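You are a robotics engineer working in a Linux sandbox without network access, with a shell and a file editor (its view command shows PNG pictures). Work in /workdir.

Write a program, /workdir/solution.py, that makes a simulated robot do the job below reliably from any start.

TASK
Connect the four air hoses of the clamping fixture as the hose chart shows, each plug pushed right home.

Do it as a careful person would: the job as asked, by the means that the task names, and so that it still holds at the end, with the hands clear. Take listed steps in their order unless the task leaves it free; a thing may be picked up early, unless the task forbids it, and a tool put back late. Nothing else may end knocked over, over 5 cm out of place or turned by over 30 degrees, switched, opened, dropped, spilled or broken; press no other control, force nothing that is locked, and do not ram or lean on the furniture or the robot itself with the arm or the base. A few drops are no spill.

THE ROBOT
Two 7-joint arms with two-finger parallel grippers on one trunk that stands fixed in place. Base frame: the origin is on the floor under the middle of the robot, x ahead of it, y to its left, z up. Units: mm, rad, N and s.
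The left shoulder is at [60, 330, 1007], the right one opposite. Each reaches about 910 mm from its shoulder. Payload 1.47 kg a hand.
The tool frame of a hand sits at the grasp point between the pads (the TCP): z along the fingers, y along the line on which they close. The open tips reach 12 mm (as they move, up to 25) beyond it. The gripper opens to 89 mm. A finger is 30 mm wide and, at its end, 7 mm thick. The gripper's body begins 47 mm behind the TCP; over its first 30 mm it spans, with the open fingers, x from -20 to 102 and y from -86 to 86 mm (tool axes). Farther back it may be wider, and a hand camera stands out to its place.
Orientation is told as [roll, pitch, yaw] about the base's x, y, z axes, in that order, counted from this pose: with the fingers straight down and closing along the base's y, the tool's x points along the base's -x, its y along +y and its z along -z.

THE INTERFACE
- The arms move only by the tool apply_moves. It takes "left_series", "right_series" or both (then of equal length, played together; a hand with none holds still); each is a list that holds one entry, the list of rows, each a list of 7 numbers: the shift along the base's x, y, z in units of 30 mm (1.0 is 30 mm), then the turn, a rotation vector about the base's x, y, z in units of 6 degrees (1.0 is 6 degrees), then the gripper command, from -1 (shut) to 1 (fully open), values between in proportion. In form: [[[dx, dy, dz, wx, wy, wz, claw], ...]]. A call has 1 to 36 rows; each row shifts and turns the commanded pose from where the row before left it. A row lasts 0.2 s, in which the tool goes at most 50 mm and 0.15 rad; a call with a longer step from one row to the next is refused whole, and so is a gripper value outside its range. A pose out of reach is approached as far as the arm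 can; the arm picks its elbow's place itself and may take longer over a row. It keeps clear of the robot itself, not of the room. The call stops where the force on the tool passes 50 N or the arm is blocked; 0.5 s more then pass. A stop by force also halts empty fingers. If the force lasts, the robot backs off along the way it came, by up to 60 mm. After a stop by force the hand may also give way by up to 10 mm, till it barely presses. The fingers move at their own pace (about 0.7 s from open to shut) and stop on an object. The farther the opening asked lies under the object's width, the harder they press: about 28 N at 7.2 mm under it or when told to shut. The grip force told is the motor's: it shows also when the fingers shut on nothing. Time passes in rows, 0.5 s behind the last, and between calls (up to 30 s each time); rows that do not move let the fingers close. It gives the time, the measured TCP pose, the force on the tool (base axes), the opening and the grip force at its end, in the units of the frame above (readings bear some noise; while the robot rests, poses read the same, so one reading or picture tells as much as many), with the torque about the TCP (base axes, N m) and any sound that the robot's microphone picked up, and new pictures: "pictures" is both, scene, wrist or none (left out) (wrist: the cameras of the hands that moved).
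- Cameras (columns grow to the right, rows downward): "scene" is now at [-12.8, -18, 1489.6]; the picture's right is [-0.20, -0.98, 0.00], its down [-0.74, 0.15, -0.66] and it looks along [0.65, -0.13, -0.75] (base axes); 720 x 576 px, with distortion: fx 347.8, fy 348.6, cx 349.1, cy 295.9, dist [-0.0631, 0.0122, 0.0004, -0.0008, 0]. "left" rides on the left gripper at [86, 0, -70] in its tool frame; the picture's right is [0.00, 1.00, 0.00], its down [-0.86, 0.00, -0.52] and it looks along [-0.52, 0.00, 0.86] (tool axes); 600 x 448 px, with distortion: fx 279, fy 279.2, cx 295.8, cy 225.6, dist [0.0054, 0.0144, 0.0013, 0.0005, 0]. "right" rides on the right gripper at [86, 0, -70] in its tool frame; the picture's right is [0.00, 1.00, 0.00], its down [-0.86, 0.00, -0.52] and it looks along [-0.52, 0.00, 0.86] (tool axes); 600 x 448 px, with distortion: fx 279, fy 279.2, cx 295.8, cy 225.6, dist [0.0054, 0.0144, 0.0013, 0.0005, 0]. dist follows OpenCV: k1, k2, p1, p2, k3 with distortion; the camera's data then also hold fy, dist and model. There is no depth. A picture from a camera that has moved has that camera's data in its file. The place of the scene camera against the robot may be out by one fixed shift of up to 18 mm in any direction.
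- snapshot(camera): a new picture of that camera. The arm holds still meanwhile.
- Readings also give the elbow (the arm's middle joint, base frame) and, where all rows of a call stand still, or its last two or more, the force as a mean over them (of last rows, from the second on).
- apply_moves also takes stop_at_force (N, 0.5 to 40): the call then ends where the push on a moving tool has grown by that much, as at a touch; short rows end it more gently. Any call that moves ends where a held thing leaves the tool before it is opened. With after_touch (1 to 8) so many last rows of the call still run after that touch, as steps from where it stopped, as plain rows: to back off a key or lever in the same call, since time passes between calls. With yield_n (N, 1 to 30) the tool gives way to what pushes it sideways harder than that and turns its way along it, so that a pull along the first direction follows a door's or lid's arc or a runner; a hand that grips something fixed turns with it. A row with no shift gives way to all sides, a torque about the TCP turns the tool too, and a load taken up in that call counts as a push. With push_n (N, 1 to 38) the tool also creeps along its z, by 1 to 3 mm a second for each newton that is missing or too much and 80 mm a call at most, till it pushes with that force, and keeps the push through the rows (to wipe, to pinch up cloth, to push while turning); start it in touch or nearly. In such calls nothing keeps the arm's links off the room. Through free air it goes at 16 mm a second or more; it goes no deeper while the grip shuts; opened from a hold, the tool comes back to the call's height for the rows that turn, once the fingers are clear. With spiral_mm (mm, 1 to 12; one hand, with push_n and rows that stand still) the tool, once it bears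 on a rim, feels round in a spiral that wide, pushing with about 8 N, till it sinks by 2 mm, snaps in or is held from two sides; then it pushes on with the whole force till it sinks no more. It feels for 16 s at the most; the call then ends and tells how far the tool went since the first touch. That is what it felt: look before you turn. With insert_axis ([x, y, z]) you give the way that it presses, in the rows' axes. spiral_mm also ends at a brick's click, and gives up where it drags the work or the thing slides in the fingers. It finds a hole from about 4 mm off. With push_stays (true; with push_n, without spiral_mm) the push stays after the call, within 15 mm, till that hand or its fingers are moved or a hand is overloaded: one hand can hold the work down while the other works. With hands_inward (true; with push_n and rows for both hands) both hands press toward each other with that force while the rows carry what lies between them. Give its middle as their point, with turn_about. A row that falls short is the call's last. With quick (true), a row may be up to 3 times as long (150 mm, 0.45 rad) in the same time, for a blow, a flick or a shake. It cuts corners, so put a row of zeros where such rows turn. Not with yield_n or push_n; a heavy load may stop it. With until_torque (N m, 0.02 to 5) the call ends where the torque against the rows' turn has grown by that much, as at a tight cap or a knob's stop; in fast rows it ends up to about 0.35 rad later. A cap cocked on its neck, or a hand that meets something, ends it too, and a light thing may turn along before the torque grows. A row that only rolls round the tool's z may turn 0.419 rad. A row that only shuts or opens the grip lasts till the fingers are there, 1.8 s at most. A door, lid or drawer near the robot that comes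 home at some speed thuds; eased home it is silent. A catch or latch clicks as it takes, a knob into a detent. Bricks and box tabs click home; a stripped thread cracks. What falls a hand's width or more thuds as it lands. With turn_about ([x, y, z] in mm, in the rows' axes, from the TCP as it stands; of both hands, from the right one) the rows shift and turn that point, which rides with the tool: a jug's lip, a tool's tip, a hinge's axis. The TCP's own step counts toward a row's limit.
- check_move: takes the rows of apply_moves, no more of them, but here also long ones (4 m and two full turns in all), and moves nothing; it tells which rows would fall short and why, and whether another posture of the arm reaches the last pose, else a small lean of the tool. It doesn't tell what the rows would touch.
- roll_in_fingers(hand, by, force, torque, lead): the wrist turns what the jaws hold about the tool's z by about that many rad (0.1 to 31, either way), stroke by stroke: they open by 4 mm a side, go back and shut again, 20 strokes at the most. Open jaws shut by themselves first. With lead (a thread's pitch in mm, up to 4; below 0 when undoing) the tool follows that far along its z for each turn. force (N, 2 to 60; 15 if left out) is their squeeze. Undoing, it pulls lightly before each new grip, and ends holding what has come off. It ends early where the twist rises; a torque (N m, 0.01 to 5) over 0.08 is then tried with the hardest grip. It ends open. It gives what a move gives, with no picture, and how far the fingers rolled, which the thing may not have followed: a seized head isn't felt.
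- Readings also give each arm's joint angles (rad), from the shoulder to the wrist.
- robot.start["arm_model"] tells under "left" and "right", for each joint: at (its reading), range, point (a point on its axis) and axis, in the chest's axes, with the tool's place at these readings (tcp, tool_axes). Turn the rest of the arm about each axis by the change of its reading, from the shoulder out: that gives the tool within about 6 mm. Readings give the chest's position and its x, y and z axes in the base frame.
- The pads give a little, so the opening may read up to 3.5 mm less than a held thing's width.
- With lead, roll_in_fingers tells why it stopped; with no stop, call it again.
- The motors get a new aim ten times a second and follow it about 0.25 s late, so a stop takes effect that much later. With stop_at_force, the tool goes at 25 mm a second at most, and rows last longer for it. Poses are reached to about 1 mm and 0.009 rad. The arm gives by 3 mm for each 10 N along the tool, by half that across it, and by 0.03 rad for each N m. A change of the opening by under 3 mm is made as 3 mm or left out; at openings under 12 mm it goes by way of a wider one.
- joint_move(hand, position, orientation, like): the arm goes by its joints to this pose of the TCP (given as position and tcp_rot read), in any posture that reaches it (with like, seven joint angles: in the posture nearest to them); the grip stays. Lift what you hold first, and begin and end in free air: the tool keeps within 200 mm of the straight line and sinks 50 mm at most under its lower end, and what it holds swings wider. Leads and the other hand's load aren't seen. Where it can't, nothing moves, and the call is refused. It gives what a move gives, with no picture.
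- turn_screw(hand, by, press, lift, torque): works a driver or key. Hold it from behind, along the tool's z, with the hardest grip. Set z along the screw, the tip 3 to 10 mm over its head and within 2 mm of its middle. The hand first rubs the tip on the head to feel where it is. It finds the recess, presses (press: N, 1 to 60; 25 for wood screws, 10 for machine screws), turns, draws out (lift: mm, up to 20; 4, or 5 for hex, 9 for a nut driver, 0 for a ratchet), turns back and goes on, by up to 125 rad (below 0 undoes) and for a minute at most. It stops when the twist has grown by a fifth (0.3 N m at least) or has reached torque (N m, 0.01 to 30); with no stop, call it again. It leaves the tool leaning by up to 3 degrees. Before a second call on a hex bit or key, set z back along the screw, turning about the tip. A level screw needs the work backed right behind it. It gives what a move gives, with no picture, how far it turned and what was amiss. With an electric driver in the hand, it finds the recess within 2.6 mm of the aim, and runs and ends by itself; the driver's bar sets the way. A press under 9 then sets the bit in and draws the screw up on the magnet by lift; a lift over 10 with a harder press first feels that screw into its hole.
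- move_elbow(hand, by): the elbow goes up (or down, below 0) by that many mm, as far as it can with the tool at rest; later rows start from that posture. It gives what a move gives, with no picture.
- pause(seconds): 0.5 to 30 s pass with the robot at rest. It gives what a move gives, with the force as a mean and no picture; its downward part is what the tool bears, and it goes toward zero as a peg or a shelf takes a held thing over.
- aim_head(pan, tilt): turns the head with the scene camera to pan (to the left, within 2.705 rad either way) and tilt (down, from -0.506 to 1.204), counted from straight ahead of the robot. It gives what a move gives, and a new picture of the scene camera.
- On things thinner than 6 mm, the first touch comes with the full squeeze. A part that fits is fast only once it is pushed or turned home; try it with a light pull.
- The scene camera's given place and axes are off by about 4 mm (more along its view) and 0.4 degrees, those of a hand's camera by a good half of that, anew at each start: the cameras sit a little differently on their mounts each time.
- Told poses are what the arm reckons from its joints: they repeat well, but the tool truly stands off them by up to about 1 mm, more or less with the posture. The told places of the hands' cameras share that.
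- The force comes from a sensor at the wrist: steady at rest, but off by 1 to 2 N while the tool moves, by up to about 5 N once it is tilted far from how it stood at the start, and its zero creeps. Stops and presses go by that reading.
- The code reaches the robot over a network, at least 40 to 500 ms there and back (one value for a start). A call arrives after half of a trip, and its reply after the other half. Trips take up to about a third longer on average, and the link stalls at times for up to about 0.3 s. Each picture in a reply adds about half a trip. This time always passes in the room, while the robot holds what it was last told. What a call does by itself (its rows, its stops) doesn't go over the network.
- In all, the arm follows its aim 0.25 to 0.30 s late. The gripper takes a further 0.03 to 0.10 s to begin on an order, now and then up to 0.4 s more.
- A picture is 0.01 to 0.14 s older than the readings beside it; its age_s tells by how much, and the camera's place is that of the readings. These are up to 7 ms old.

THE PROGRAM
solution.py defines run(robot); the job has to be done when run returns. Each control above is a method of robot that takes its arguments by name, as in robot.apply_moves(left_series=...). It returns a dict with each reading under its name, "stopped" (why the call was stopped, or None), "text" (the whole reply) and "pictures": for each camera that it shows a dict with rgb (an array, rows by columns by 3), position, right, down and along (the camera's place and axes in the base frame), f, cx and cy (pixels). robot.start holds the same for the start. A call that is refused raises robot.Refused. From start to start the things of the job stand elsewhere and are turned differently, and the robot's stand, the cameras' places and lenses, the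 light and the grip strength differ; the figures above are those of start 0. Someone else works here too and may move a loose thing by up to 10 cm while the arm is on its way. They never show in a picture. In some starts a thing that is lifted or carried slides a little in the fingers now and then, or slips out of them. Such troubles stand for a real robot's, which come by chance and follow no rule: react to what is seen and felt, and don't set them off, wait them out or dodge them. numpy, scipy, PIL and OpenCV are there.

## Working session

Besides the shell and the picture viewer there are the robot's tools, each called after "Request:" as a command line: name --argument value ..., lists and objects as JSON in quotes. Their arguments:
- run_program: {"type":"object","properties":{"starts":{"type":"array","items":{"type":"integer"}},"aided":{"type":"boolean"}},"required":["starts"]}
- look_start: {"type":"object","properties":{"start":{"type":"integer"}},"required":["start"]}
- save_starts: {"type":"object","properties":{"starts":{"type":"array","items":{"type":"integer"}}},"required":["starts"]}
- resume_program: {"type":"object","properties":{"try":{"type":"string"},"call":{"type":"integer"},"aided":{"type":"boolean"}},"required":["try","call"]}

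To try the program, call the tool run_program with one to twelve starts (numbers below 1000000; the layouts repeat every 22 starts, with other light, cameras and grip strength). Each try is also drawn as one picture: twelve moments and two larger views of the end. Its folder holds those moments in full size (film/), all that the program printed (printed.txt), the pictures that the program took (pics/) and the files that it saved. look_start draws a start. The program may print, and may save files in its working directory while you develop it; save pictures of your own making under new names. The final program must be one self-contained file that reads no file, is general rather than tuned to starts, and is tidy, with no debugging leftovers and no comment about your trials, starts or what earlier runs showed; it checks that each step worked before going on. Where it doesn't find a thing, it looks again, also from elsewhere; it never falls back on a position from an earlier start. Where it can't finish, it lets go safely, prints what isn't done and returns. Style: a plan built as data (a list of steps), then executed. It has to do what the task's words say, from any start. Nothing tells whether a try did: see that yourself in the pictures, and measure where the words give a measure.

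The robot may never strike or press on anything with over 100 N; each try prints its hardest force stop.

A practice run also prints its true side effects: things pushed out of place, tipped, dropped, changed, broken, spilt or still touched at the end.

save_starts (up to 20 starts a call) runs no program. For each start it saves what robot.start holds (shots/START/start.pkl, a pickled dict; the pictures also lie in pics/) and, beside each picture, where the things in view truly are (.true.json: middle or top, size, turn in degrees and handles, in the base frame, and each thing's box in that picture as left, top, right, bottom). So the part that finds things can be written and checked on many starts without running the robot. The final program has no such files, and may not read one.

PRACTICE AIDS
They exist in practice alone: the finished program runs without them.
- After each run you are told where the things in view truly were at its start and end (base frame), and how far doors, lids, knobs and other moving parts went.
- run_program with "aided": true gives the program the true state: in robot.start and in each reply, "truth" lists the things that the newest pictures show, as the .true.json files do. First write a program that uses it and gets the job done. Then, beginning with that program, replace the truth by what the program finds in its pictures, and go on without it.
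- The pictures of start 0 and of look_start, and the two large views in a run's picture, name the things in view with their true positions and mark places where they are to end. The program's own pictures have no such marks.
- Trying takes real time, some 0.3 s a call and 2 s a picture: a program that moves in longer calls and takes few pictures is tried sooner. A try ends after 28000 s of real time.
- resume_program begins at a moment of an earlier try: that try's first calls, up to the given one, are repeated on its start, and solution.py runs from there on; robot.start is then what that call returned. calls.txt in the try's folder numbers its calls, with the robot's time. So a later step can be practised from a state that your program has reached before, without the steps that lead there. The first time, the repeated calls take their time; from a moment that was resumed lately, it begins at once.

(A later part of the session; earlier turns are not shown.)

```bash
cd /workdir; cat src/m_job.py
```

```text
# ------------------------------------------------------------------ the job

LEAN = 20.0            # of the fingers toward a plug's tip
GRIP_CORNER = -25.0    # the place of the fingers' lowest corner along a plug
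FINGER_ROOM = 17.5     # what the fingers need beside a plug, from its axis
HOVER = 115.0          # height of the finger tips that clears everything on the table
STAND_OFF = 50.0       # of a plug's tip from its port, for the look at both
PLUG_ENTRY = PLUG_TIP - PLUG_SHOULDER
PAST_RIM = 2.8         # a tip that gets this deep is in the bore
RIM_FORCE, FIRM_FORCE, MOST_FORCE = 16.0, 26.0, 40.0
WIGGLE = [(0, 2), (1.5, 1), (1.5, -1), (0, -2), (-1.5, -1), (-1.5, 1), (0, 0)]  # to the left, up
BORE_SEARCH = [(0, 0), (0, 2.5), (0, -2.5), (0, 5), (2.5, 0), (-2.5, 0), (0, -5), (0, 7.5)]
HAUL = [(-200, 0, 100), (-110, 0, 195), (-110, 0.55, 175), (-110, 1, 100), (-115, 1, 40)]
VIEWPOINTS = [(-220, 200), (-250, 260), (-200, 160), (-235, 310)]


class Job:
    def __init__(self, robot):
        self.hands = [Hand(robot, "left"), Hand(robot, "right")]
        self.fixture = None
        self.chart = None
        self.views, self.plugs = [], []
        self.touched = True
        self.viewpoint = 0
        self.grips = []
        self.home = set()
        self.connected = []

    # ---- looking

    def locate(self, attempt):
        """Finds the fixture and reads the chart."""
        back, out = [(0, 0), (70, -20), (40, 70), (-20, 40)][attempt % 4]
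        go({hand: [500 - back, hand.side * (150 + out), 1000, -180 * hand.side, -48, 0]
            for hand in self.hands})
        pictures = [hand.look() for hand in self.hands]
        self.fixture = find_fixture(pictures)
        self.chart = read_chart(pictures, self.fixture)
        say(self.fixture, self.chart)  #DBG
        go({hand: [430, hand.side * 300, 1050, -180 * hand.side, 0, 0] for hand in self.hands})
        self.park(*self.hands)

    def feel_table(self, attempt):
        """Gauges the table's height by touch, on a bare spot."""
        fixture, hand = self.fixture, self.hands[attempt % 2]
        side = hand.side * (230 - 80 * (attempt // 2))
        hand.set_gap(0)
        hand.go(low_pose(fixture.over_table(-200, side, HOVER), fixture.heading, LEAN))
        view = TableView(hand.look(), fixture)
        spots = view.plane(0, span(-200, -80, 5), side + span(-100, 100, 5)).reshape(-1, 3)
        room = distances(spots, view.clutter())
        if room.max() < 25:
            raise Setback("no bare spot on the table")
        height = self.touch_down(hand, low_pose(spots[room.argmax()], fixture.heading, LEAN), slack=12)
        if height is None:
            raise Setback("the fingers did not feel the table")
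        fixture.middle[2] += height
        say("table", fixture.table)  #DBG
        self.lift_off(hand)

    def survey(self):
        """All plugs and hoses; looks anew if any was touched, and from elsewhere if need be."""
        if self.touched:
            self.views = []
            for _ in range(3):
                depth, side = VIEWPOINTS[self.viewpoint % len(VIEWPOINTS)]
                for hand in self.hands:
                    hand.claw = 1.0
                go({hand: np.r_[self.fixture.over_table(depth, hand.side * side, 360),
                                self.fixture.heading, LEAN, 0] for hand in self.hands},
                   stride=15)  # slowly, since a loop of hose may hang on a finger
                self.views += [TableView(hand.look(), self.fixture) for hand in self.hands]
                plugs = find_plugs(self.views, self.plugs)
                note_survey(self, self.views[-2:], plugs)  #DBG
                if sum(plug.plain for plug in plugs) == len(PORTS):
                    break
                self.viewpoint += 1
            self.plugs, self.touched = plugs, False
        return self.plugs

    def charted(self, port):
        """The port that the chart joins to this one, and the colour of their hose."""
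        first, second, colour = next(line for line in self.chart if port in line[:2])
        return second if port == first else first, colour

    def plug_for(self, port):
        """The plug that is in this port or is to go into it."""
        plugs = self.survey()
        seated = {plug.port: plug for plug in plugs if plug.port}
        if port in seated:
            return seated[port]
        far_port, colour = self.charted(port)
        partner = seated.get(far_port)
        loose = [p for p in plugs if p.colour == colour and not p.port]
        if partner:
            only_one = sum(p.colour == colour for p in seated.values()) == 3
            for plug in loose:
                if plug.other.port == partner.port or only_one:
                    return plug
            raise Setback(f"the hose from port {partner.port} shows no free end")
        lines = [line[:2] for line in self.chart
                 if line[2] == colour and not any(name in seated for name in line[:2])]
        loose = [p for p in loose if not p.other.port]
        count = min(len(lines), len(loose) // 2)
        choices = [{name: end for line, plug in zip(served, ends)
                    for name, end in zip(line, (plug, plug.other))}
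                   for served in combinations(lines, count) for ends in permutations(loose, count)
                   if not any(plug.other in ends for plug in ends)]
        choice = min(choices, key=lambda choice: sum(
            np.sum((plug.centre - self.fixture.port(name)) ** 2) for name, plug in choice.items()))
        if port not in choice:
            raise Setback(f"a loose {colour} hose is not in view")
        return choice[port]

    # ---- moving

    def park(self, *hands):
        go({hand: [400, hand.side * 470, 1050, 0, LEAN, 0] for hand in hands})

    def choose_hand(self, *poses):
        """The hand that suits these poses, with the other one out of its way."""
        side, way = np.mean([pose[1] for pose in poses]), (shifted(poses[0], HOVER * UP), *poses)
        for hand, other in sorted(permutations(self.hands), key=lambda pair: -pair[0].side * side):
            self.park(other)
            wrist_flipped = hand.joints[5] < 0
            if not wrist_flipped and hand.reaches(*way):
                return hand
            self.park(hand)
            hand.unfold()
            if hand.reaches(*way):
                return hand
        return None

    def touch_down(self, hand, pose, slack=3.5):
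        """Lowers the finger tips to the table; tells how far above the pose they felt it."""
        self.touched = True
        hand.go(shifted(pose, HOVER * UP))
        hand.go(shifted(pose, (18 + slack) * UP), stride=25)
        for force in (3, 6):
            if hand.move(shifted(pose, -(2 + slack) * UP), stride=2.5, stop_at_force=force):
                hand.go(shifted(pose, 0.8 * UP))
                say("touch none")  #DBG
                return None
            height = hand.position[2] - pose[2]
            say("touch", height)  #DBG
            if height < slack:
                hand.go(shifted(pose, (height + 0.8 * (height < HOSE_RADIUS)) * UP))
                return height
        self.spread(hand, hand.gap + 20)  # shoves it aside
        raise Setback("the fingers came down on something")

    def spread(self, hand, gap):
        if not self.fixture.in_the_way(outline(hand.pose, gap)):
            hand.set_gap(gap)

    def lay_down(self, hand, pose):
        """Sets a plug on the table and opens wide just over it, so that nothing clings."""
        hand.move(pose, stride=4, stop_at_force=4)
        hand.set_gap(hand.gap + 10)
        hand.go(shifted(hand.pose, 18 * UP))
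        self.spread(hand, 55)

    def lift_off(self, hand):
        rise = self.fixture.table + HOVER + 30 - hand.position[2]
        if rise > 1:
            hand.go(shifted(hand.pose, rise * UP), stride=20)

    def carry(self, hand, *poses):
        """Moves what is held, minding a hose that snags and a plug that slips out."""
        width = hand.gap
        if not hand.move(*poses, stride=10, turn=5, stop_at_force=12) or hand.gap < width - 3:
            say("carry", hand.stopped, hand.gap, hand.force)  #DBG
            hand.settle()
            raise Setback("the hose caught" if hand.holding else "the plug slipped out of the fingers")

    def carry_height(self, plug):
        """A plug goes high where its slack hose might else sweep a loose one off the table."""
        depths = [self.fixture.local(p.hose)[:, 0].min() for p in self.plugs
                  if not p.port and not p.other.port and plug not in (p, p.other)]
        return 150 if min(depths, default=0) < TABLE_EDGE + 55 else 65

    def let_go(self):
        """Lays what is held back where it was taken, and raises both hands."""
        self.touched = True
        for hand in self.hands:
            if hand.holding:
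                depth = self.fixture.local(hand.position)[0]
                away = shifted(hand.pose, min(-100 - depth, 0) * self.fixture.inward)
                if hand.move(away, stride=5, stop_at_force=20):
                    hand.move(shifted(hand.gripped_at, 45 * UP), stride=10, turn=5, stop_at_force=12)
                    self.lay_down(hand, np.r_[hand.position[:2], hand.gripped_at[2], hand.pose[3:]])
                else:
                    hand.set_gap(hand.gap + 10)
            if self.fixture:
                self.lift_off(hand)

    # ---- making a plug free to be gripped

    def grip_pose(self, plug):
        corner = plug.point(GRIP_CORNER)
        return low_pose(np.r_[corner[:2], self.fixture.table], plug.heading, LEAN)

    def near_fixture(self, plug):
        return self.fixture.in_the_way(outline(self.grip_pose(plug), 28))

    def finger_room(self, plug):
        """How far from the plug's axis the outsides of the fingers may come down."""
        a, b, _ = plug.local(plug.view.clutter(plug)).T
        limits = [np.abs(b[(a > GRIP_CORNER - 4) & (a < -6) & (np.abs(b) > 8)]), [99]]
        flanks = b[(a > -6) & (a < 10) & (np.abs(b) < 15)]
        over_tip = (a > PLUG_SHOULDER) & (a < 30) & (np.abs(b) < 12)
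        if over_tip.sum() > 20 or (np.any(flanks > 8) and np.any(flanks < -8)):
            return 0  # a hose lies on it and would be carried along
        points, radii = self.neighbours(plug)
        a, b, _ = plug.local(points).T
        limits.append((np.abs(b) - 1.7 * radii)[(a > GRIP_CORNER - 12) & (a < 8)])
        return np.concatenate(limits).min()

    def tries(self, point):
        """How often the fingers have reached for this spot already."""
        return sum(np.linalg.norm(spot - point) < 8 for spot in self.grips)

    def lies_free(self, plug):
        return (not self.near_fixture(plug) and self.finger_room(plug) >= FINGER_ROOM
                and self.tries(plug.point(GRIP_CORNER)) < 2)

    def remoteness(self, port):
        """Plugs near the fixture go first, so that no hose is carried over or hooked round them."""
        try:
            plug = self.plug_for(port)
        except Setback:
            return 400
        return -self.fixture.local(plug.centre)[0] + 40 * (not plug.port and not self.lies_free(plug))

    def neighbours(self, plug):
        """Points along the other lying plugs, each with the radius there."""
        along = span(PLUG_REAR, PLUG_TIP, 2)
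        others = [p for p in self.plugs if not p.port
                  and (p.colour != plug.colour or np.linalg.norm(p.centre - plug.centre) > 13)]
        points = np.reshape([other.point(along) for other in others], (-1, 3))
        return points, np.tile(plug_radius(along), len(others))

    def look_closely(self, hand, plug, heading):
        """The plug as seen from straight above."""
        corner = plug.centre - 63 * ahead(heading) + (HOVER - PLUG_RADIUS) * UP
        hand.go(hand.facing(low_pose(corner, heading, LEAN))[0])
        seen = TableView(hand.look(), self.fixture).fit_plug(plug.colour, plug.centre, plug.heading)
        note_pick(self, plug, seen, self.finger_room(seen))  #DBG
        if (seen.match < 0.62 or np.linalg.norm(seen.centre - plug.centre) > 13
                or abs(wrap(seen.heading - plug.heading)) > 25):
            self.viewpoint += 1
            raise Setback("the plug is not where it was seen")
        return seen

    def pinch_pose(self, plug, along, turn):
        """Upright fingers round a plug: so they grip it even where they stand on other hoses."""
        corner = plug.point(along) - FINGER_HALF_WIDTH * ahead(plug.heading + turn)
        return low_pose(np.r_[corner[:2], self.fixture.table], plug.heading + turn, 0)

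    def find_holds(self, plug):
        """The ways to pinch a plug: how crowded each is, its place along the plug, the hand's turn."""
        points, radii = self.neighbours(plug)
        hose_a, hose_b, _ = plug.local(plug.view.clutter(plug)).T
        plug_a, plug_b, _ = plug.local(points).T

        def crowding(along):
            radius, beside = plug_radius(along - FINGER_HALF_WIDTH), np.abs(hose_a - along) < 18
            flanks = [np.sum(beside & (np.abs(hose_b - side * (radius + 5)) < 3)) for side in (-1, 1)]
            room = np.min((np.abs(plug_b) - radii)[np.abs(plug_a - along) < 17], initial=25)
            lack = FINGER_ROOM - PLUG_RADIUS + radius - room
            return (3 * max(lack, 0) - room + min(flanks) / 2 + sum(flanks) / 20
                    + abs(along + 7) / 8 - 1.5 * radius + 15 * self.tries(plug.point(along)))

        askew = plug.heading - self.fixture.heading
        return [(crowding(along) + abs(wrap(askew + turn)) / 90, along, turn)
                for along, turn in product((-24, -16, -7, 2, 10, 16, 26), (0, 180))
                if not self.fixture.in_the_way(outline(self.pinch_pose(plug, along, turn), 28))]

    def find_place(self, plug, port):
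        """The plug as it would lie with room round it, after a short move that trails its hose."""
        fixture, (points, _) = self.fixture, self.neighbours(plug)
        ways, fars, turns = np.array(list(product(
            span(0, 340, 20), (30, 50, 75, 105, 140), span(-90, 90, 30)))).T
        centres, headings = plug.centre + fars[:, None] * ahead(ways), plug.heading + turns
        bodies = centres + span(-26, PLUG_TIP, 8)[:, None, None] * ahead(headings)
        room = np.minimum(distances(bodies.reshape(-1, 3), plug.view.clutter(plug, with_hose=True)),
                          distances(bodies.reshape(-1, 3), points) - 14)
        depths, sides, _ = np.moveaxis(fixture.local(bodies), -1, 0)
        trail = bodies[0] - plug.hose[15]
        slack = np.linalg.norm(plug.hose[0] - plug.hose[15]) - np.linalg.norm(trail, axis=1)
        askew = wrap(headings - np.degrees(np.arctan2(trail[:, 1], trail[:, 0])))
        widest = 110
        if self.lies_free(plug):  # then it is its direction that no hand can follow
            widest = np.clip(abs(wrap(plug.heading - fixture.heading)) - 50, 30, widest)
        worth = (np.minimum(room.reshape(depths.shape).min(axis=0), 30) - fars / 15
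< truncated lines 297-315 >
... for _, plug, hold in sorted(holds, key=lambda hold: hold[0])[:6]:
            laid = self.find_place(plug, port)
            if hand := self.choose_hand(self.pinch_pose(plug, *hold), self.pinch_pose(laid, *hold)):
                break
        else:
            raise Setback("the plug is out of reach")
        say("relay", hand.name, hold, plug is wanted)  #DBG
        self.grips.append(plug.point(hold[0]))
        seen = self.look_closely(hand, plug, plug.heading + hold[1])
        start, end = (hand.facing(self.pinch_pose(p, *hold))[0] for p in (seen, laid))
        radius = plug_radius(hold[0] - FINGER_HALF_WIDTH)
        hand.set_gap(2 * radius + 6)
        self.touch_down(hand, start, slack=7.8)
        hand.set_gap(0)
        say("pinch", hand.gap)  #DBG
        if hand.gap < 2 * radius - 3:
            raise Setback("the fingers did not close on the plug")
        self.carry(hand, shifted(start, 35 * UP), shifted(end, 35 * UP))
        self.lay_down(hand, shifted(end, 1.5 * UP))
        self.lift_off(hand)
        plug.centre = laid.centre

    def rake(self, plug):
        """Draws a hose away from the fixture, with the shut finger tips behind it or else on top."""
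        fixture = self.fixture
        way = np.vstack([plug.point(span(-16, 8, HOSE_STEP)[::-1]), plug.hose])
        depths, sides, _ = fixture.local(way).T
        depths = ndimage.maximum_filter(depths, 5)
        taken = [PORTS[p.port] for p in self.plugs if p.port]
        places = [i for i in range(len(way) - (25 if plug.other.port else 4))
                  if depths[i] < -10 and all(abs(sides[i] - side) > 36 for side in taken)]
        if not places:
            raise Setback("no room behind the hose for the fingers")
        i = min(places, key=lambda i: HOSE_STEP * abs(i - 9) + 200 * (i < 9) + 60 * self.tries(way[i])
                + np.interp(depths[i], [-38, -28, -10], [0, 100, 500]))
        self.grips.append(way[i])
        depth = min(depths[i] + 12, -26 if depths[i] < -32 else -17)
        lean = max(np.degrees(np.arccos(min((-3 - depth) / (2 * FINGER_HALF_WIDTH), 1))), 40)
        start = low_pose(fixture.over_table(depth, sides[i]), fixture.heading, lean)
        pull = np.clip(fixture.local(plug.centre)[0] + 108, 40, 110)
        hand = self.choose_hand(start)
        if hand is None:
            raise Setback("the hose is out of reach")
        say("rake", hand.name, i, depths[i], sides[i], lean, pull)  #DBG
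        hand.set_gap(0)
        height = self.touch_down(hand, start, slack=12 if i >= 9 else 2 * PLUG_RADIUS + 3)
        if height and height > HOSE_RADIUS + 1:
            hand.go(shifted(hand.pose, -1.5 * UP))
        hand.move(shifted(hand.pose, -pull * fixture.inward), stride=5, stop_at_force=12)
        hand.move(shifted(hand.pose, 8 * fixture.inward + 15 * UP), stride=6, stop_at_force=12)
        self.lift_off(hand)

    def haul_in(self, point, heading, port):
        """Pinches a hose at the table's edge and draws its end up, to the side of its port."""
        fixture = self.fixture
        start = low_pose(point - HOSE_RADIUS * UP - FINGER_HALF_WIDTH * ahead(heading), heading, 0)
        side, goal = fixture.local(point)[1], np.sign(PORTS[port]) * 200
        way = [low_pose(fixture.over_table(depth, side + share * (goal - side), height),
                        fixture.heading, LEAN) for depth, share, height in HAUL]
        hand = self.choose_hand(start, *way)
        if hand is None:
            raise Setback("the hose is out of reach")
        hand.set_gap(28)
        self.touch_down(hand, start, slack=3)
        hand.set_gap(0)
        say("haul", hand.name, fixture.local(point), heading, hand.gap)  #DBG
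        if not hand.holding:
            raise Setback("the fingers did not close on the hose")
        hand.move(*way, stride=10, turn=5, stop_at_force=10)
        say("hauled", fixture.local(hand.position), hand.stopped, hand.gap, hand.force)  #DBG
        self.lay_down(hand, low_pose(fixture.over_table(*fixture.local(hand.position)[:2], 3),
                                     fixture.heading, LEAN))
        self.lift_off(hand)

    def fetch(self, port):
        """The plug for a port; if that isn't plain to see, its hose may hang off the table."""
        known = [p for p in self.survey() if p.plain]
        with suppress(Setback):
            plug = self.plug_for(port)
            if plug.port or plug in known:
                return plug
        colour = self.charted(port)[1]
        lost = [self.charted(p.port)[0] for p in self.plugs
                if p.port and p.colour == colour and not p.plain]
        goal = lost[0] if lost and port not in lost else port
        for view in self.views[::1 if PORTS[goal] > 0 else -1]:
            if stray := view.stray_hose(colour, known):
                self.haul_in(*stray, goal)
                raise Setback("the hose had to be drawn back onto the table first")
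        return self.plug_for(port)

    def make_free(self, plug, port):
        """Moves a plug that can't be gripped as it lies; the step then starts anew."""
        if self.find_holds(plug):
            self.relay(plug, port)
            raise Setback("the plug had to be laid free first")
        self.rake(plug)
        raise Setback("the plug had to be drawn from the fixture first")

    def clear_front(self, attempt, port):
        """Gets the plug for a port away from the fixture, before other hoses hang over it."""
        plug = self.fetch(port)
        if not plug.port and self.near_fixture(plug):
            self.make_free(plug, port)

    def pick(self, hand, plug, port):
        """Grips a plug by its sleeve."""
        seen = self.look_closely(hand, plug, plug.heading)
        if not self.lies_free(seen):
            self.make_free(plug, port)
        self.grips.append(plug.point(GRIP_CORNER))
        hand.set_gap(np.clip(2 * (self.finger_room(seen) - FINGER_TIP - 1), 20, 28))
        self.touch_down(hand, hand.facing(self.grip_pose(seen))[0])
        hand.set_gap(0)
        say("grip", hand.gap)  #DBG
        if not 13 < hand.gap < 18.5:
            raise Setback("the fingers did not close on the plug")

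    # ---- plugging in

    def port_pose(self, port, stand_off):
        """The pose that holds a gripped plug's tip so far in front of a port."""
        fixture = self.fixture
        corner = (fixture.port(port) - (stand_off + PLUG_TIP - GRIP_CORNER) * fixture.inward
                  - PLUG_RADIUS * UP)
        return low_pose(corner, fixture.heading, LEAN)

    def find_mouth(self, picture, port, marks):
        fixture = self.fixture

        def score(x):
            place = fixture.port(port) + x[0] * fixture.inward + x[1] * fixture.left
            return marks.match(picture, place, fixture.heading, 0.5)

        guess = max(product(span(-8, 8, 1), span(-8, 8, 2)), key=score)
        (depth, side), match = climb(score, guess, [1, 1])
        say("mouth", port, depth, side, match)  #DBG
        if match < 0.55:
            raise Setback(f"port {port} is not in view")
        return fixture.port(port) + depth * fixture.inward + side * fixture.left

    def aim(self, hand, colour, port):
        """Looks at plug and port together; gives the pose that sets the tip on the mouth."""
        fixture, picture = self.fixture, hand.look()
        mouth = self.find_mouth(picture, port, PORT_MARKS)
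        corner = hand.position - low_pose(np.zeros(3), *hand.pose[3:5])[:3]
        expected = corner - GRIP_CORNER * fixture.inward + PLUG_RADIUS * UP
        held, match = TableView(picture, fixture).fit_held_plug(colour, expected, fixture.heading)
        slide, side, _ = fixture.axes @ (held - expected)
        note_held(self, hand, held, match, slide, side)  #DBG
        if match < 0.6 or not -7 < slide < 9 or abs(side) > 3:
            raise Setback("the plug has shifted in the fingers")
        shift = mouth - held - PLUG_TIP * fixture.inward
        return shifted(hand.pose, [shift[0], shift[1], 0])

    def press(self, hand, unloaded, origin, deepest):
        """Pushes along the line through origin till the plug has snapped in and bears a firm push.

        The arm gives way under the load, so each stride also steers it back onto that line.
        Tells how deep the hand got, and whether it came to that firm push.
        """
        axes, held = self.fixture.axes, attitude(*hand.pose[3:])
        lead, steer, twist, twisted, force = np.zeros((5, 3))
        wiggle, at_limit = cycle(WIGGLE), 0
        for _ in range(60):
            stride = np.clip(0.6 * (MOST_FORCE + force[0]), 0, 2)
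            step = stride * (lead / lead[0] if lead[0] > 3 else np.array([1.0, 0, 0])) + steer
            before = hand.position
            hand.play([hand.row(step @ axes / 2, twist / 2)] * 2 + [hand.row()] * 2)
            lead, twisted = lead + step - axes @ (hand.position - before), twisted + twist
            force, place = axes @ (hand.force - unloaded), axes @ (hand.position - origin)
            sway = next(wiggle) if -force[0] > FIRM_FORCE and not hand.snapped else (0, 0)
            steer = np.r_[0, np.clip(0.8 * (sway - place[1:]) + 0.2 * force[1:], -3, 3)]
            twist = Rotation.from_matrix(held @ attitude(*hand.pose[3:]).T).as_rotvec(degrees=True)
            note_press(self, place, force, lead, hand)  #DBG
            at_limit += -force[0] > MOST_FORCE - 3
            firm = hand.snapped and -force[0] > FIRM_FORCE
            if (firm or hand.stopped or place[0] > deepest or at_limit > len(WIGGLE)
                    or (place[0] < PAST_RIM and -force[0] > RIM_FORCE)):
                break
        if not hand.stopped:
            hand.play([hand.row(-lead @ axes / 4, -twisted / 4)] * 4)
        return place[0], firm

    def insert(self, hand, at_mouth):
        """Feels for the bore round the aim and pushes the plug in; tells if it sits there firmly."""
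        inward, left = self.fixture.inward, self.fixture.left

        def depth():
            return (hand.position - at_mouth[:3]) @ inward

        for side, rise in BORE_SEARCH:
            line = shifted(at_mouth, side * left + rise * UP)
            drawn_back = shifted(hand.pose, -max(depth() + 5, 0) * inward)
            hand.move(drawn_back, shifted(line, -5 * inward), stride=8)
            hand.go(shifted(line, -4 * inward))
            hand.settle()
            if hand.gap < 13:
                raise Setback("the plug slipped out of the fingers")
            unloaded = hand.force
            hand.move(shifted(line, PLUG_ENTRY * inward), stride=1.2, stop_at_force=8)
            say("enter", side, rise, depth(), hand.force - unloaded, true_tip(self, hand))  #DBG
            reached, firm = self.press(hand, unloaded, at_mouth[:3], PLUG_ENTRY + 5)
            if hand.snapped or reached > 6.5:
                return firm
            if reached > PAST_RIM:
                raise Setback("the plug jams in the mouth of the port")
        raise Setback("the plug does not find the bore")

    def shortfall(self, hand, colour, port):
        """Lets go and looks from above how far the plug stands out of its home place."""
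        fixture = self.fixture
        hand.set_gap(28)
        self.lift_off(hand)
        hand.go(shifted(self.port_pose(port, 70), 50 * UP))
        picture = hand.look()
        home = self.find_mouth(picture, port, LABEL_MARKS) - PLUG_SHOULDER * fixture.inward
        seen = TableView(picture, fixture).fit_plug(colour, home, fixture.heading)
        short, side, _ = fixture.axes @ (home - seen.centre)
        say("short", short, side, seen.match, true_tip(self, hand, port))  #DBG
        if seen.match < (0.45 if hand.snapped else 0.6) or abs(side) > 4 or short > 12:
            raise Setback(f"the plug did not stay in port {port}")
        return short, seen

    def push_from_behind(self, hand, plug, short):
        """Presses a plug home by the back of its sleeve, the fingers round the hose."""
        pose = low_pose(plug.point(PLUG_REAR - 34) - 18 * UP, self.fixture.heading, 12)
        hand.set_gap(26)
        hand.go(shifted(pose, 60 * UP))
        if not any(hand.move(pose, stride=5, stop_at_force=10) for _ in range(2)):
            raise Setback("the fingers don't get behind the plug")
        hand.set_gap(7)
        hand.settle()
        origin = hand.position - PAST_RIM * self.fixture.inward
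        self.press(hand, hand.force, origin, PAST_RIM + short + 13)

    def connect(self, attempt, port):
        """Puts the right plug into a port and sees that it is home."""
        plug = self.fetch(port)
        if plug.port and port in self.home:
            return
        self.home.discard(port)
        deepest = self.port_pose(port, -PLUG_ENTRY - 25)
        if plug.port:
            hand = self.choose_hand(deepest)
            if hand is None:
                raise Setback(f"port {port} is out of reach")
            hand.snapped = in_doubt = False
        else:
            say("free?", self.near_fixture(plug), self.finger_room(plug), self.tries(plug.point(GRIP_CORNER)))  #DBG
            hand = self.lies_free(plug) and self.choose_hand(self.grip_pose(plug), deepest)
            if not hand:
                self.make_free(plug, port)
            self.pick(hand, plug, port)
            ready = self.port_pose(port, STAND_OFF)
            ready[2] = hand.position[2] + PORT_HEIGHT - PLUG_RADIUS
            raised = shifted(hand.pose, self.carry_height(plug) * UP)
            say("height", self.carry_height(plug))  #DBG
            self.carry(hand, raised, np.r_[ready[:2], raised[2], ready[3:]], ready)
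            hand.snapped = False
            in_doubt = not self.insert(hand, self.aim(hand, plug.colour, port))
            say("doubt", in_doubt)  #DBG
        self.touched = True
        short, seen = self.shortfall(hand, plug.colour, port)
        if in_doubt or short > 1.0:
            self.push_from_behind(hand, seen, short)
            short, seen = self.shortfall(hand, plug.colour, port)
            if short > (3.0 if hand.snapped else 2.0):
                raise Setback(f"the plug in port {port} is not home")
        plug.port = port
        self.home.add(port)

    def check(self, attempt):
        """Compares the hoses in the ports with the chart."""
        self.touched = True
        seated = {plug.port: plug for plug in self.survey() if plug.port in self.home}
        self.connected = [(*ends, colour) for *ends, colour in self.chart
                          if all(end in seated and seated[end].colour == colour for end in ends)]
        for first, second, _ in self.connected:
            if seated[first].other and seated[first].other.port != second:
                print(f"In doubt: the hose from {first} can't be followed to {second} by eye.")
        if self.connected != self.chart:
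            raise Setback(f"{len(self.connected)} of {len(self.chart)} hoses are connected")

    def withdraw(self, attempt):
        self.let_go()
        self.park(*self.hands)
```

```bash
cd /workdir; ls runs/048_start201 runs/048_start201/pics | head -150; cat runs/048_start201/printed.txt; cat dev/short.py
```

```text
runs/048_start201:
calls.txt
film
film.png
pics
printed.txt
solution.py

runs/048_start201/pics:
000_left.json
000_left.png
000_right.json
000_right.png
000_scene.json
000_scene.png
002_left.json
002_left.png
003_right.json
003_right.png
010_left.json
010_left.png
020_left.json
020_left.png
021_right.json
021_right.png
037_left.json
037_left.png
038_right.json
038_right.png
043_right.json
043_right.png
055_left.json
055_left.png
056_right.json
056_right.png
059_left.json
059_left.png
060_right.json
060_right.png
065_right.json
065_right.png
069_left.json
069_left.png
070_right.json
070_right.png
072_left.json
072_left.png
073_right.json
073_right.png
078_right.json
078_right.png
082_left.json
082_left.png
083_right.json
083_right.png
085_left.json
085_left.png
086_right.json
086_right.png
091_left.json
091_left.png
107_left.json
107_left.png
108_right.json
108_right.png
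113_left.json
113_left.png
123_left.json
123_left.png
149_left.json
149_left.png
151_left.json
151_left.png
152_right.json
152_right.png
157_right.json
157_right.png
166_right.json
166_right.png
191_right.json
191_right.png
194_left.json
194_left.png
195_right.json
195_right.png
199_left.json
199_left.png
208_left.json
208_left.png
233_left.json
233_left.png
235_left.json
235_left.png
236_right.json
236_right.png
241_right.json
241_right.png
257_left.json
257_left.png
258_right.json
258_right.png
262_right.json
262_right.png
264_left.json
264_left.png
265_right.json
265_right.png
270_right.json
270_right.png
272_left.json
272_left.png
273_right.json
273_right.png
277_right.json
277_right.png
280_left.json
280_left.png
281_right.json
281_right.png
285_right.json
285_right.png
287_left.json
287_left.png
288_right.json
288_right.png
293_left.json
293_left.png
308_left.json
308_left.png
309_right.json
309_right.png
313_left.json
313_left.png
322_left.json
322_left.png
345_left.json
345_left.png
348_left.json
348_left.png
349_right.json
349_right.png
353_right.json
353_right.png
361_right.json
361_right.png
384_right.json
384_right.png
407_right.json
407_right.png
409_left.json
find the fixture and read the chart: done
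feel the table: done
make room for plug 4: the plug had to be drawn from the fixture first
make room for plug 2: done
make room for plug 4: done
make room for plug 1: done
make room for plug 3: done
yellow plug into port 2: the plug is not where it was seen
yellow plug into port 2: the plug is not where it was seen
yellow plug into port 2: the plug is not where it was seen
yellow plug into port 4: the plug had to be laid free first
yellow plug into port 4: done
blue plug into port 1: done
blue plug into port 3: done
yellow plug into port 2: the plug had to be laid free first
yellow plug into port 2: the plug is not where it was seen
yellow plug into port 2: the plug is not where it was seen
yellow plug into port 2: the plug is not where it was seen
yellow plug into port 2: the plug is not where it was seen
make room for plug A: done
make room for plug B: done
make room for plug C: done
make room for plug D: done
blue plug into port B: the plug had to be laid free first
blue plug into port B: done
blue plug into port C: done
yellow plug into port D: the fingers came down on something
yellow plug into port D: the fingers came down on something
yellow plug into port D: the plug had to be laid free first
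yellow plug into port A: done
yellow plug into port D: the plug had to be laid free first
yellow plug into port D: done
check the hoses against the chart: 3 of 4 hoses are connected
check the hoses against the chart: 3 of 4 hoses are connected
make room for plug 4: done
make room for plug 1: done
make room for plug 3: done
make room for plug 2: done
yellow plug into port 4: done
blue plug into port 1: done
blue plug into port 3: done
yellow plug into port 2: done
make room for plug D: done
make room for plug A: done
make room for plug B: done
make room for plug C: done
blue plug into port B: done
blue plug into port C: done
yellow plug into port D: done
yellow plug into port A: done
check the hoses against the chart: done
take the hands clear: done
"""short.py RUN face_x mid_y PORT colour : how short a seated plug looks in each picture"""
import sys; sys.path.insert(0,'/workdir/dev')
from lib import *
import os
D='runs/'+sys.argv[1]; f=S.Fixture(np.array([float(sys.argv[2]),float(sys.argv[3]),787.2]),0.)
port,colour=sys.argv[4:6]
fs=sorted(glob.glob(D+'/pics/*.png'),key=lambda x:int(os.path.basename(x).split('_')[0]))
class J(S.Job):
    def __init__(s): s.fixture=f
j=J()
for a in fs[3:]:
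    p=PP(a); rel=f.local(p.position)-[0,S.PORTS[port],0]
    if abs(rel[1])>float(os.environ.get('W',130)) or rel[2]>260 or rel[0]<-200: continue
    try:
        home=j.find_mouth(p,port,S.LABEL_MARKS)-S.PLUG_SHOULDER*f.inward
        seen=S.TableView(p,f).fit_plug(colour,home,0)
        sh=f.axes@(home-seen.centre)
        print(os.path.basename(a),rel.round(),'short %.2f side %.2f m %.2f'%(sh[0],sh[1],seen.match))
    except Exception as e: print(os.path.basename(a),rel.round(),e)
```

```bash
cd /workdir; cat src/z_run.py src/h_hand.py; sed -n 290,318p src/m_job.py
```

```text
# ------------------------------------------------------------------ the plan

ROUNDS = 2


@dataclass(eq=False)
class Step:
    title: str
    action: Callable
    arguments: tuple = ()
    rank: Callable = lambda *arguments: 0
    attempts: int = 4


def preparation(job):
    return [Step("find the fixture and read the chart", job.locate),
            Step("feel the table", job.feel_table)]


def plan(job):
    """Stages of steps: the valve ends, out of the crowded middle, go first; short loops before long."""
    loops = sorted(job.chart, key=lambda line: abs(PORTS[line[0]] - PORTS[line[1]]))
    valve_ends = [(port, colour) for port, _, colour in job.chart]
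    cylinder_ends = [(port, colour) for _, port, colour in loops]
    return [
        [Step(f"make room for plug {port}", job.clear_front, (port,), job.remoteness)
         for port, _ in valve_ends],
        [Step(f"{colour} plug into port {port}", job.connect, (port,), job.remoteness, attempts=8)
         for port, colour in valve_ends],
        [Step(f"make room for plug {port}", job.clear_front, (port,), job.remoteness)
         for port, _ in cylinder_ends],
        [Step(f"{colour} plug into port {port}", job.connect, (port,), attempts=8)
         for port, colour in cylinder_ends],
        [Step("check the hoses against the chart", job.check, attempts=2)],
    ]


def carry_out(job, robot, steps):
    """Runs the steps by rank, putting off those that keep failing; tells whether all worked."""
    failures = {step: 0 for step in steps}
    complete = True
    while failures:
        step = next(iter(failures))
        try:
            step = min(failures, key=lambda s: (failures[s] // 3, s.rank(*s.arguments)))
            step.action(failures[step], *step.arguments)
            print(f"{step.title}: done")
            del failures[step]
        except (Setback, robot.Refused) as setback:
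            print(f"{step.title}: {setback}")
            with suppress(Setback, robot.Refused):
                job.let_go()
            failures[step] += 1
            if failures[step] == step.attempts:
                complete = False
                del failures[step]
    return complete


def run(robot):
    job = Job(robot)
    if all(carry_out(job, robot, [step]) for step in preparation(job)):
        for _ in range(ROUNDS):
            for stage in plan(job):
                carry_out(job, robot, stage)
            if job.connected == job.chart:
                break
    carry_out(job, robot, [Step("take the hands clear", job.withdraw)])
    if job.chart is None:
        print("Not done: no hose is connected.")
    for first, second, colour in job.chart or []:
        if (first, second, colour) not in job.connected:
            print(f"Not done: the {colour} hose from {first} to {second}.")

# ------------------------------------------------------------------ the hands

# The hand, in its own axes.
FINGER_REACH, FINGER_HALF_WIDTH, FINGER_TIP = 25.2, 15.0, 7.0
OPEN = 88.8
REST_POSTURE = [0.0, -0.68, -0.35, 2.47, -0.12, 1.0, -0.3]  # the joints of a parked arm
OPEN_TIP = np.array([15.5, OPEN / 2, 9.7])
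OPEN_TIP_EDGES = np.array([[(0, -7.0, -12.0), (0, -1.6, -2.0)], [(0, 1.8, 0.3), (0, 6.6, 0.3)],
                           [(0, 7.3, -0.6), (0, 7.3, -8.0)]])


def low_pose(corner, heading, lean):
    """The pose that puts the lowest corner of the finger tips at a point."""
    tilt = attitude(heading, lean, 0)
    return np.r_[corner - tilt @ [-FINGER_HALF_WIDTH, 0, FINGER_REACH], heading, lean, 0]


def shifted(pose, shift):
    return np.r_[pose[:3] + shift, pose[3:]]


def outline(pose, gap):
    """Points that stand out on the hand: finger tips, knuckles, body and camera."""
    finger = [(FINGER_TIP, FINGER_REACH), (14.5, 16), (14.5, -18), (33, -28), (52, -38)]
    points = [(x, gap / 2 + y, z) for y, z in finger for x in (-15, 15)]
    points += [(-28, 52, -47), (28, 52, -47), (102, 20, -52)]
    points += [(x, -y, z) for x, y, z in points]
    return pose[:3] + np.array(points) @ attitude(*pose[3:]).T


class Hand:
    def __init__(self, robot, name):
        self.robot, self.name = robot, name
        self.side = 1 if name == "left" else -1
        self.claw = 1.0
        self.camera_errors = []
        self.gripped_at = None
        self.snapped = False
        self.take(robot.start)

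    def take(self, reply):
        """Keeps the readings of a reply."""
        def reading(key):
            return np.array(reply[f"{self.name}_{key}"], float)

        self.joints, self.rotation = reading("joint angles"), reading("tcp_rot")
        turn = Rotation.from_euler("xyz", self.rotation) * Rotation.from_euler("z", np.pi)
        heading, roll, pitch = turn.as_euler("ZXY", degrees=True)
        wrist = self.side * np.degrees(self.joints[6])
        self.pose = np.r_[reading("position"), wrist + wrap(heading - wrist), -pitch, roll]
        self.force = np.array(reply.get(f"{self.name}_mean force", reading("contact_force")), float)
        self.gap = float(reading("finger_gap"))
        self.stopped = reply.get("stopped")
        self.snapped |= "snap" in str(reply.get("heard", ""))

    @property
    def position(self):
        return self.pose[:3]

    def rows(self, poses, stride, turn):
        """Rows that lead from the present pose through the given ones."""
        rows, here = [], self.pose
        for goal in np.array(poses, float):
            change = goal - here
            count = max(np.linalg.norm(change[:3]) / stride, np.linalg.norm(change[3:]) / turn, 1)
            way = np.linspace(here, goal, int(np.ceil(count)) + 1)
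            for a, b in zip(way, way[1:]):
                twist = Rotation.from_matrix(attitude(*b[3:]) @ attitude(*a[3:]).T)
                rows.append(self.row(b[:3] - a[:3], twist.as_rotvec(degrees=True)))
            here = goal
        return rows

    def row(self, shift=(0, 0, 0), twist=(0, 0, 0)):
        return [*(float(s) / 30 for s in shift), *(float(t) / 6 for t in twist), self.claw]

    def play(self, rows, **options):
        return play({self: rows}, **options)

    def move(self, *poses, stride=35.0, turn=7.0, **options):
        """Moves through the poses; tells whether the hand got to the last one."""
        return self.play(self.rows(poses, stride, turn), **options)

    def go(self, pose, stride=35.0):
        go({self: pose}, stride)

    def settle(self):
        self.play([self.row()] * 3)

    def set_gap(self, gap):
        self.claw = float(np.clip(2 * gap / OPEN - 1, -1, 1))
        self.gripped_at = self.pose if gap == 0 else None
        if not self.play([self.row()] * 2):
            self.settle()

    @property
    def holding(self):
        return self.gripped_at is not None and self.gap > 2

    def facing(self, pose):
        """The same pose with its heading as near as may be to the middle of the wrist's range."""
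        along_arm = np.degrees(np.arctan2(pose[1] - 330 * self.side, pose[0] - 60))
        twist = wrap(pose[3] - along_arm)
        return np.r_[pose[:3], along_arm + twist, pose[4:]], abs(twist)

    def reaches(self, *poses):
        poses, twists = zip(*map(self.facing, poses))
        if max(twists) > 145:
            say("twist", self.name, np.array(twists), np.array(poses)[:, :4])  #DBG
            return False
        reply = self.robot.check_move(**{f"{self.name}_series": [self.rows(poses, 250, 60)]})
        say("reach", self.name, np.array(poses)[:, :4].tolist(), str(reply.get("text"))[:400]) if reply.get(f"{self.name} hand would fall short") else 0  #DBG
        return not reply.get(f"{self.name} hand would fall short")

    def unfold(self):
        """Brings a parked arm whose shoulder or wrist has flipped over back to its usual posture."""
        if np.abs(self.joints - REST_POSTURE).max() > np.pi / 2:
            say("unfold", self.name, self.joints)  #DBG
            with suppress(self.robot.Refused):
                self.take(self.robot.joint_move(hand=self.name, position=self.position.tolist(),
                                                orientation=self.rotation.tolist(), like=REST_POSTURE))
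            say("unfolded", self.name, self.joints, self.pose, self.stopped)  #DBG

    def look(self):
        picture = Picture(self.robot.snapshot(camera=self.name)["pictures"][self.name])
        if self.gap > OPEN - 1 and len(self.camera_errors) < 5:
            self.gauge_camera(picture)
        if not self.camera_errors:
            raise Setback(f"the {self.name} camera does not show its fingers")
        picture.position += attitude(*self.pose[3:]) @ np.median(self.camera_errors, axis=0)
        return picture

    def gauge_camera(self, picture):
        """Finds how far the camera sits off its mount, from where it shows the open finger tips."""
        axes, light = attitude(*self.pose[3:]).T, np.log(picture.grey + 10)
        starts, ends = OPEN_TIP_EDGES.transpose(1, 0, 2)
        outward = np.cross([1, 0, 0], ends - starts) / np.linalg.norm(ends - starts, axis=1)[:, None]
        edge = OPEN_TIP + np.linspace(starts, ends, 10)

        def contrast(errors, width):
            inner, outer = (np.vstack([side, side * [1, -1, 1]]).reshape(-1, 3)
                            for side in (edge - width * outward, edge + width * outward))
            origins = self.position - (np.atleast_2d(errors) @ axes)[:, None]
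            return np.nan_to_num(picture.sample(light, origins + outer @ axes)
                                 - picture.sample(light, origins + inner @ axes))

        errors = np.array(list(product(span(-10, 10, 1), span(-8, 8, 1), span(-10, 10, 1))))
        guess = errors[np.minimum(contrast(errors, 1.0), 0.5).mean(axis=1).argmax()]
        error, _ = climb(lambda error: contrast(error, 0.45).mean(), guess, [0.7, 0.7, 0.7])
        if np.mean(contrast(error, 1.0) > 0.15) > 0.88:
            self.camera_errors.append(error)
        say("cam", self.name, error, np.mean(contrast(error, 1.0) > 0.15))  #DBG


def play(rows_of, **options):
    """Plays rows for one hand or for both; tells whether they ran to their end."""
    robot, count = next(iter(rows_of)).robot, max(map(len, rows_of.values()))
    for first in range(0, count, 36):
        series = {f"{hand.name}_series": [(rows + [hand.row()] * count)[first:min(first + 36, count)]]
                  for hand, rows in rows_of.items()}
        reply = robot.apply_moves(**series, **options)
        for hand in rows_of:
            hand.take(reply)
        if reply.get("stopped"):
            return False
    return True


def go(pose_of, stride=35.0):
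    """Moves one hand or both through free air; a hose that slides off them doesn't end it."""
    for _ in range(3):
        if play({hand: hand.rows([pose], stride, 7.0) for hand, pose in pose_of.items()}):
            return
        reason = next(iter(pose_of)).stopped
        if "held thing" not in reason:
            break
    raise Setback(f"a move {reason}")
        trail = bodies[0] - plug.hose[15]
        slack = np.linalg.norm(plug.hose[0] - plug.hose[15]) - np.linalg.norm(trail, axis=1)
        askew = wrap(headings - np.degrees(np.arctan2(trail[:, 1], trail[:, 0])))
        widest = 110
        if self.lies_free(plug):  # then it is its direction that no hand can follow
            widest = np.clip(abs(wrap(plug.heading - fixture.heading)) - 50, 30, widest)
        worth = (np.minimum(room.reshape(depths.shape).min(axis=0), 30) - fars / 15
                 - np.maximum(slack, 0) / 4 - np.abs(askew) / 12
                 - np.maximum(np.abs(wrap(headings - fixture.heading)) - widest, 0)
                 - np.maximum(np.abs(sides[0] - PORTS[port]) - 220, 0) / 10
                 - np.maximum(TABLE_EDGE + 55 - depths.min(axis=0), 0) / 6)
        allowed = np.all((depths > TABLE_EDGE + 22) & (depths < -82) & (np.abs(sides) < 500), axis=0)
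        if plug.other.port:
            allowed &= np.linalg.norm(bodies[0] - plug.hose[-1], axis=1) < HOSE_LENGTH - 60
        if not allowed.any():
            raise Setback("no room to lay the plug down")
        best = np.where(allowed, worth, -np.inf).argmax()
        say("place", fixture.local(centres[best])[:2], headings[best], fars[best], worth[best])  #DBG
        return replace(plug, centre=centres[best], heading=headings[best])

    def relay(self, wanted, port):
        """Pinches a plug, or a handier one that crowds it, and lays it where it has room."""
        holds = [(crowding + 8 * (plug is not wanted), plug, hold)
                 for plug in self.plugs if not plug.port and plug.distance(wanted) < 45
                 for crowding, *hold in self.find_holds(plug)]
        for _, plug, hold in sorted(holds, key=lambda hold: hold[0])[:6]:
            laid = self.find_place(plug, port)
            if hand := self.choose_hand(self.pinch_pose(plug, *hold), self.pinch_pose(laid, *hold)):
                break
```

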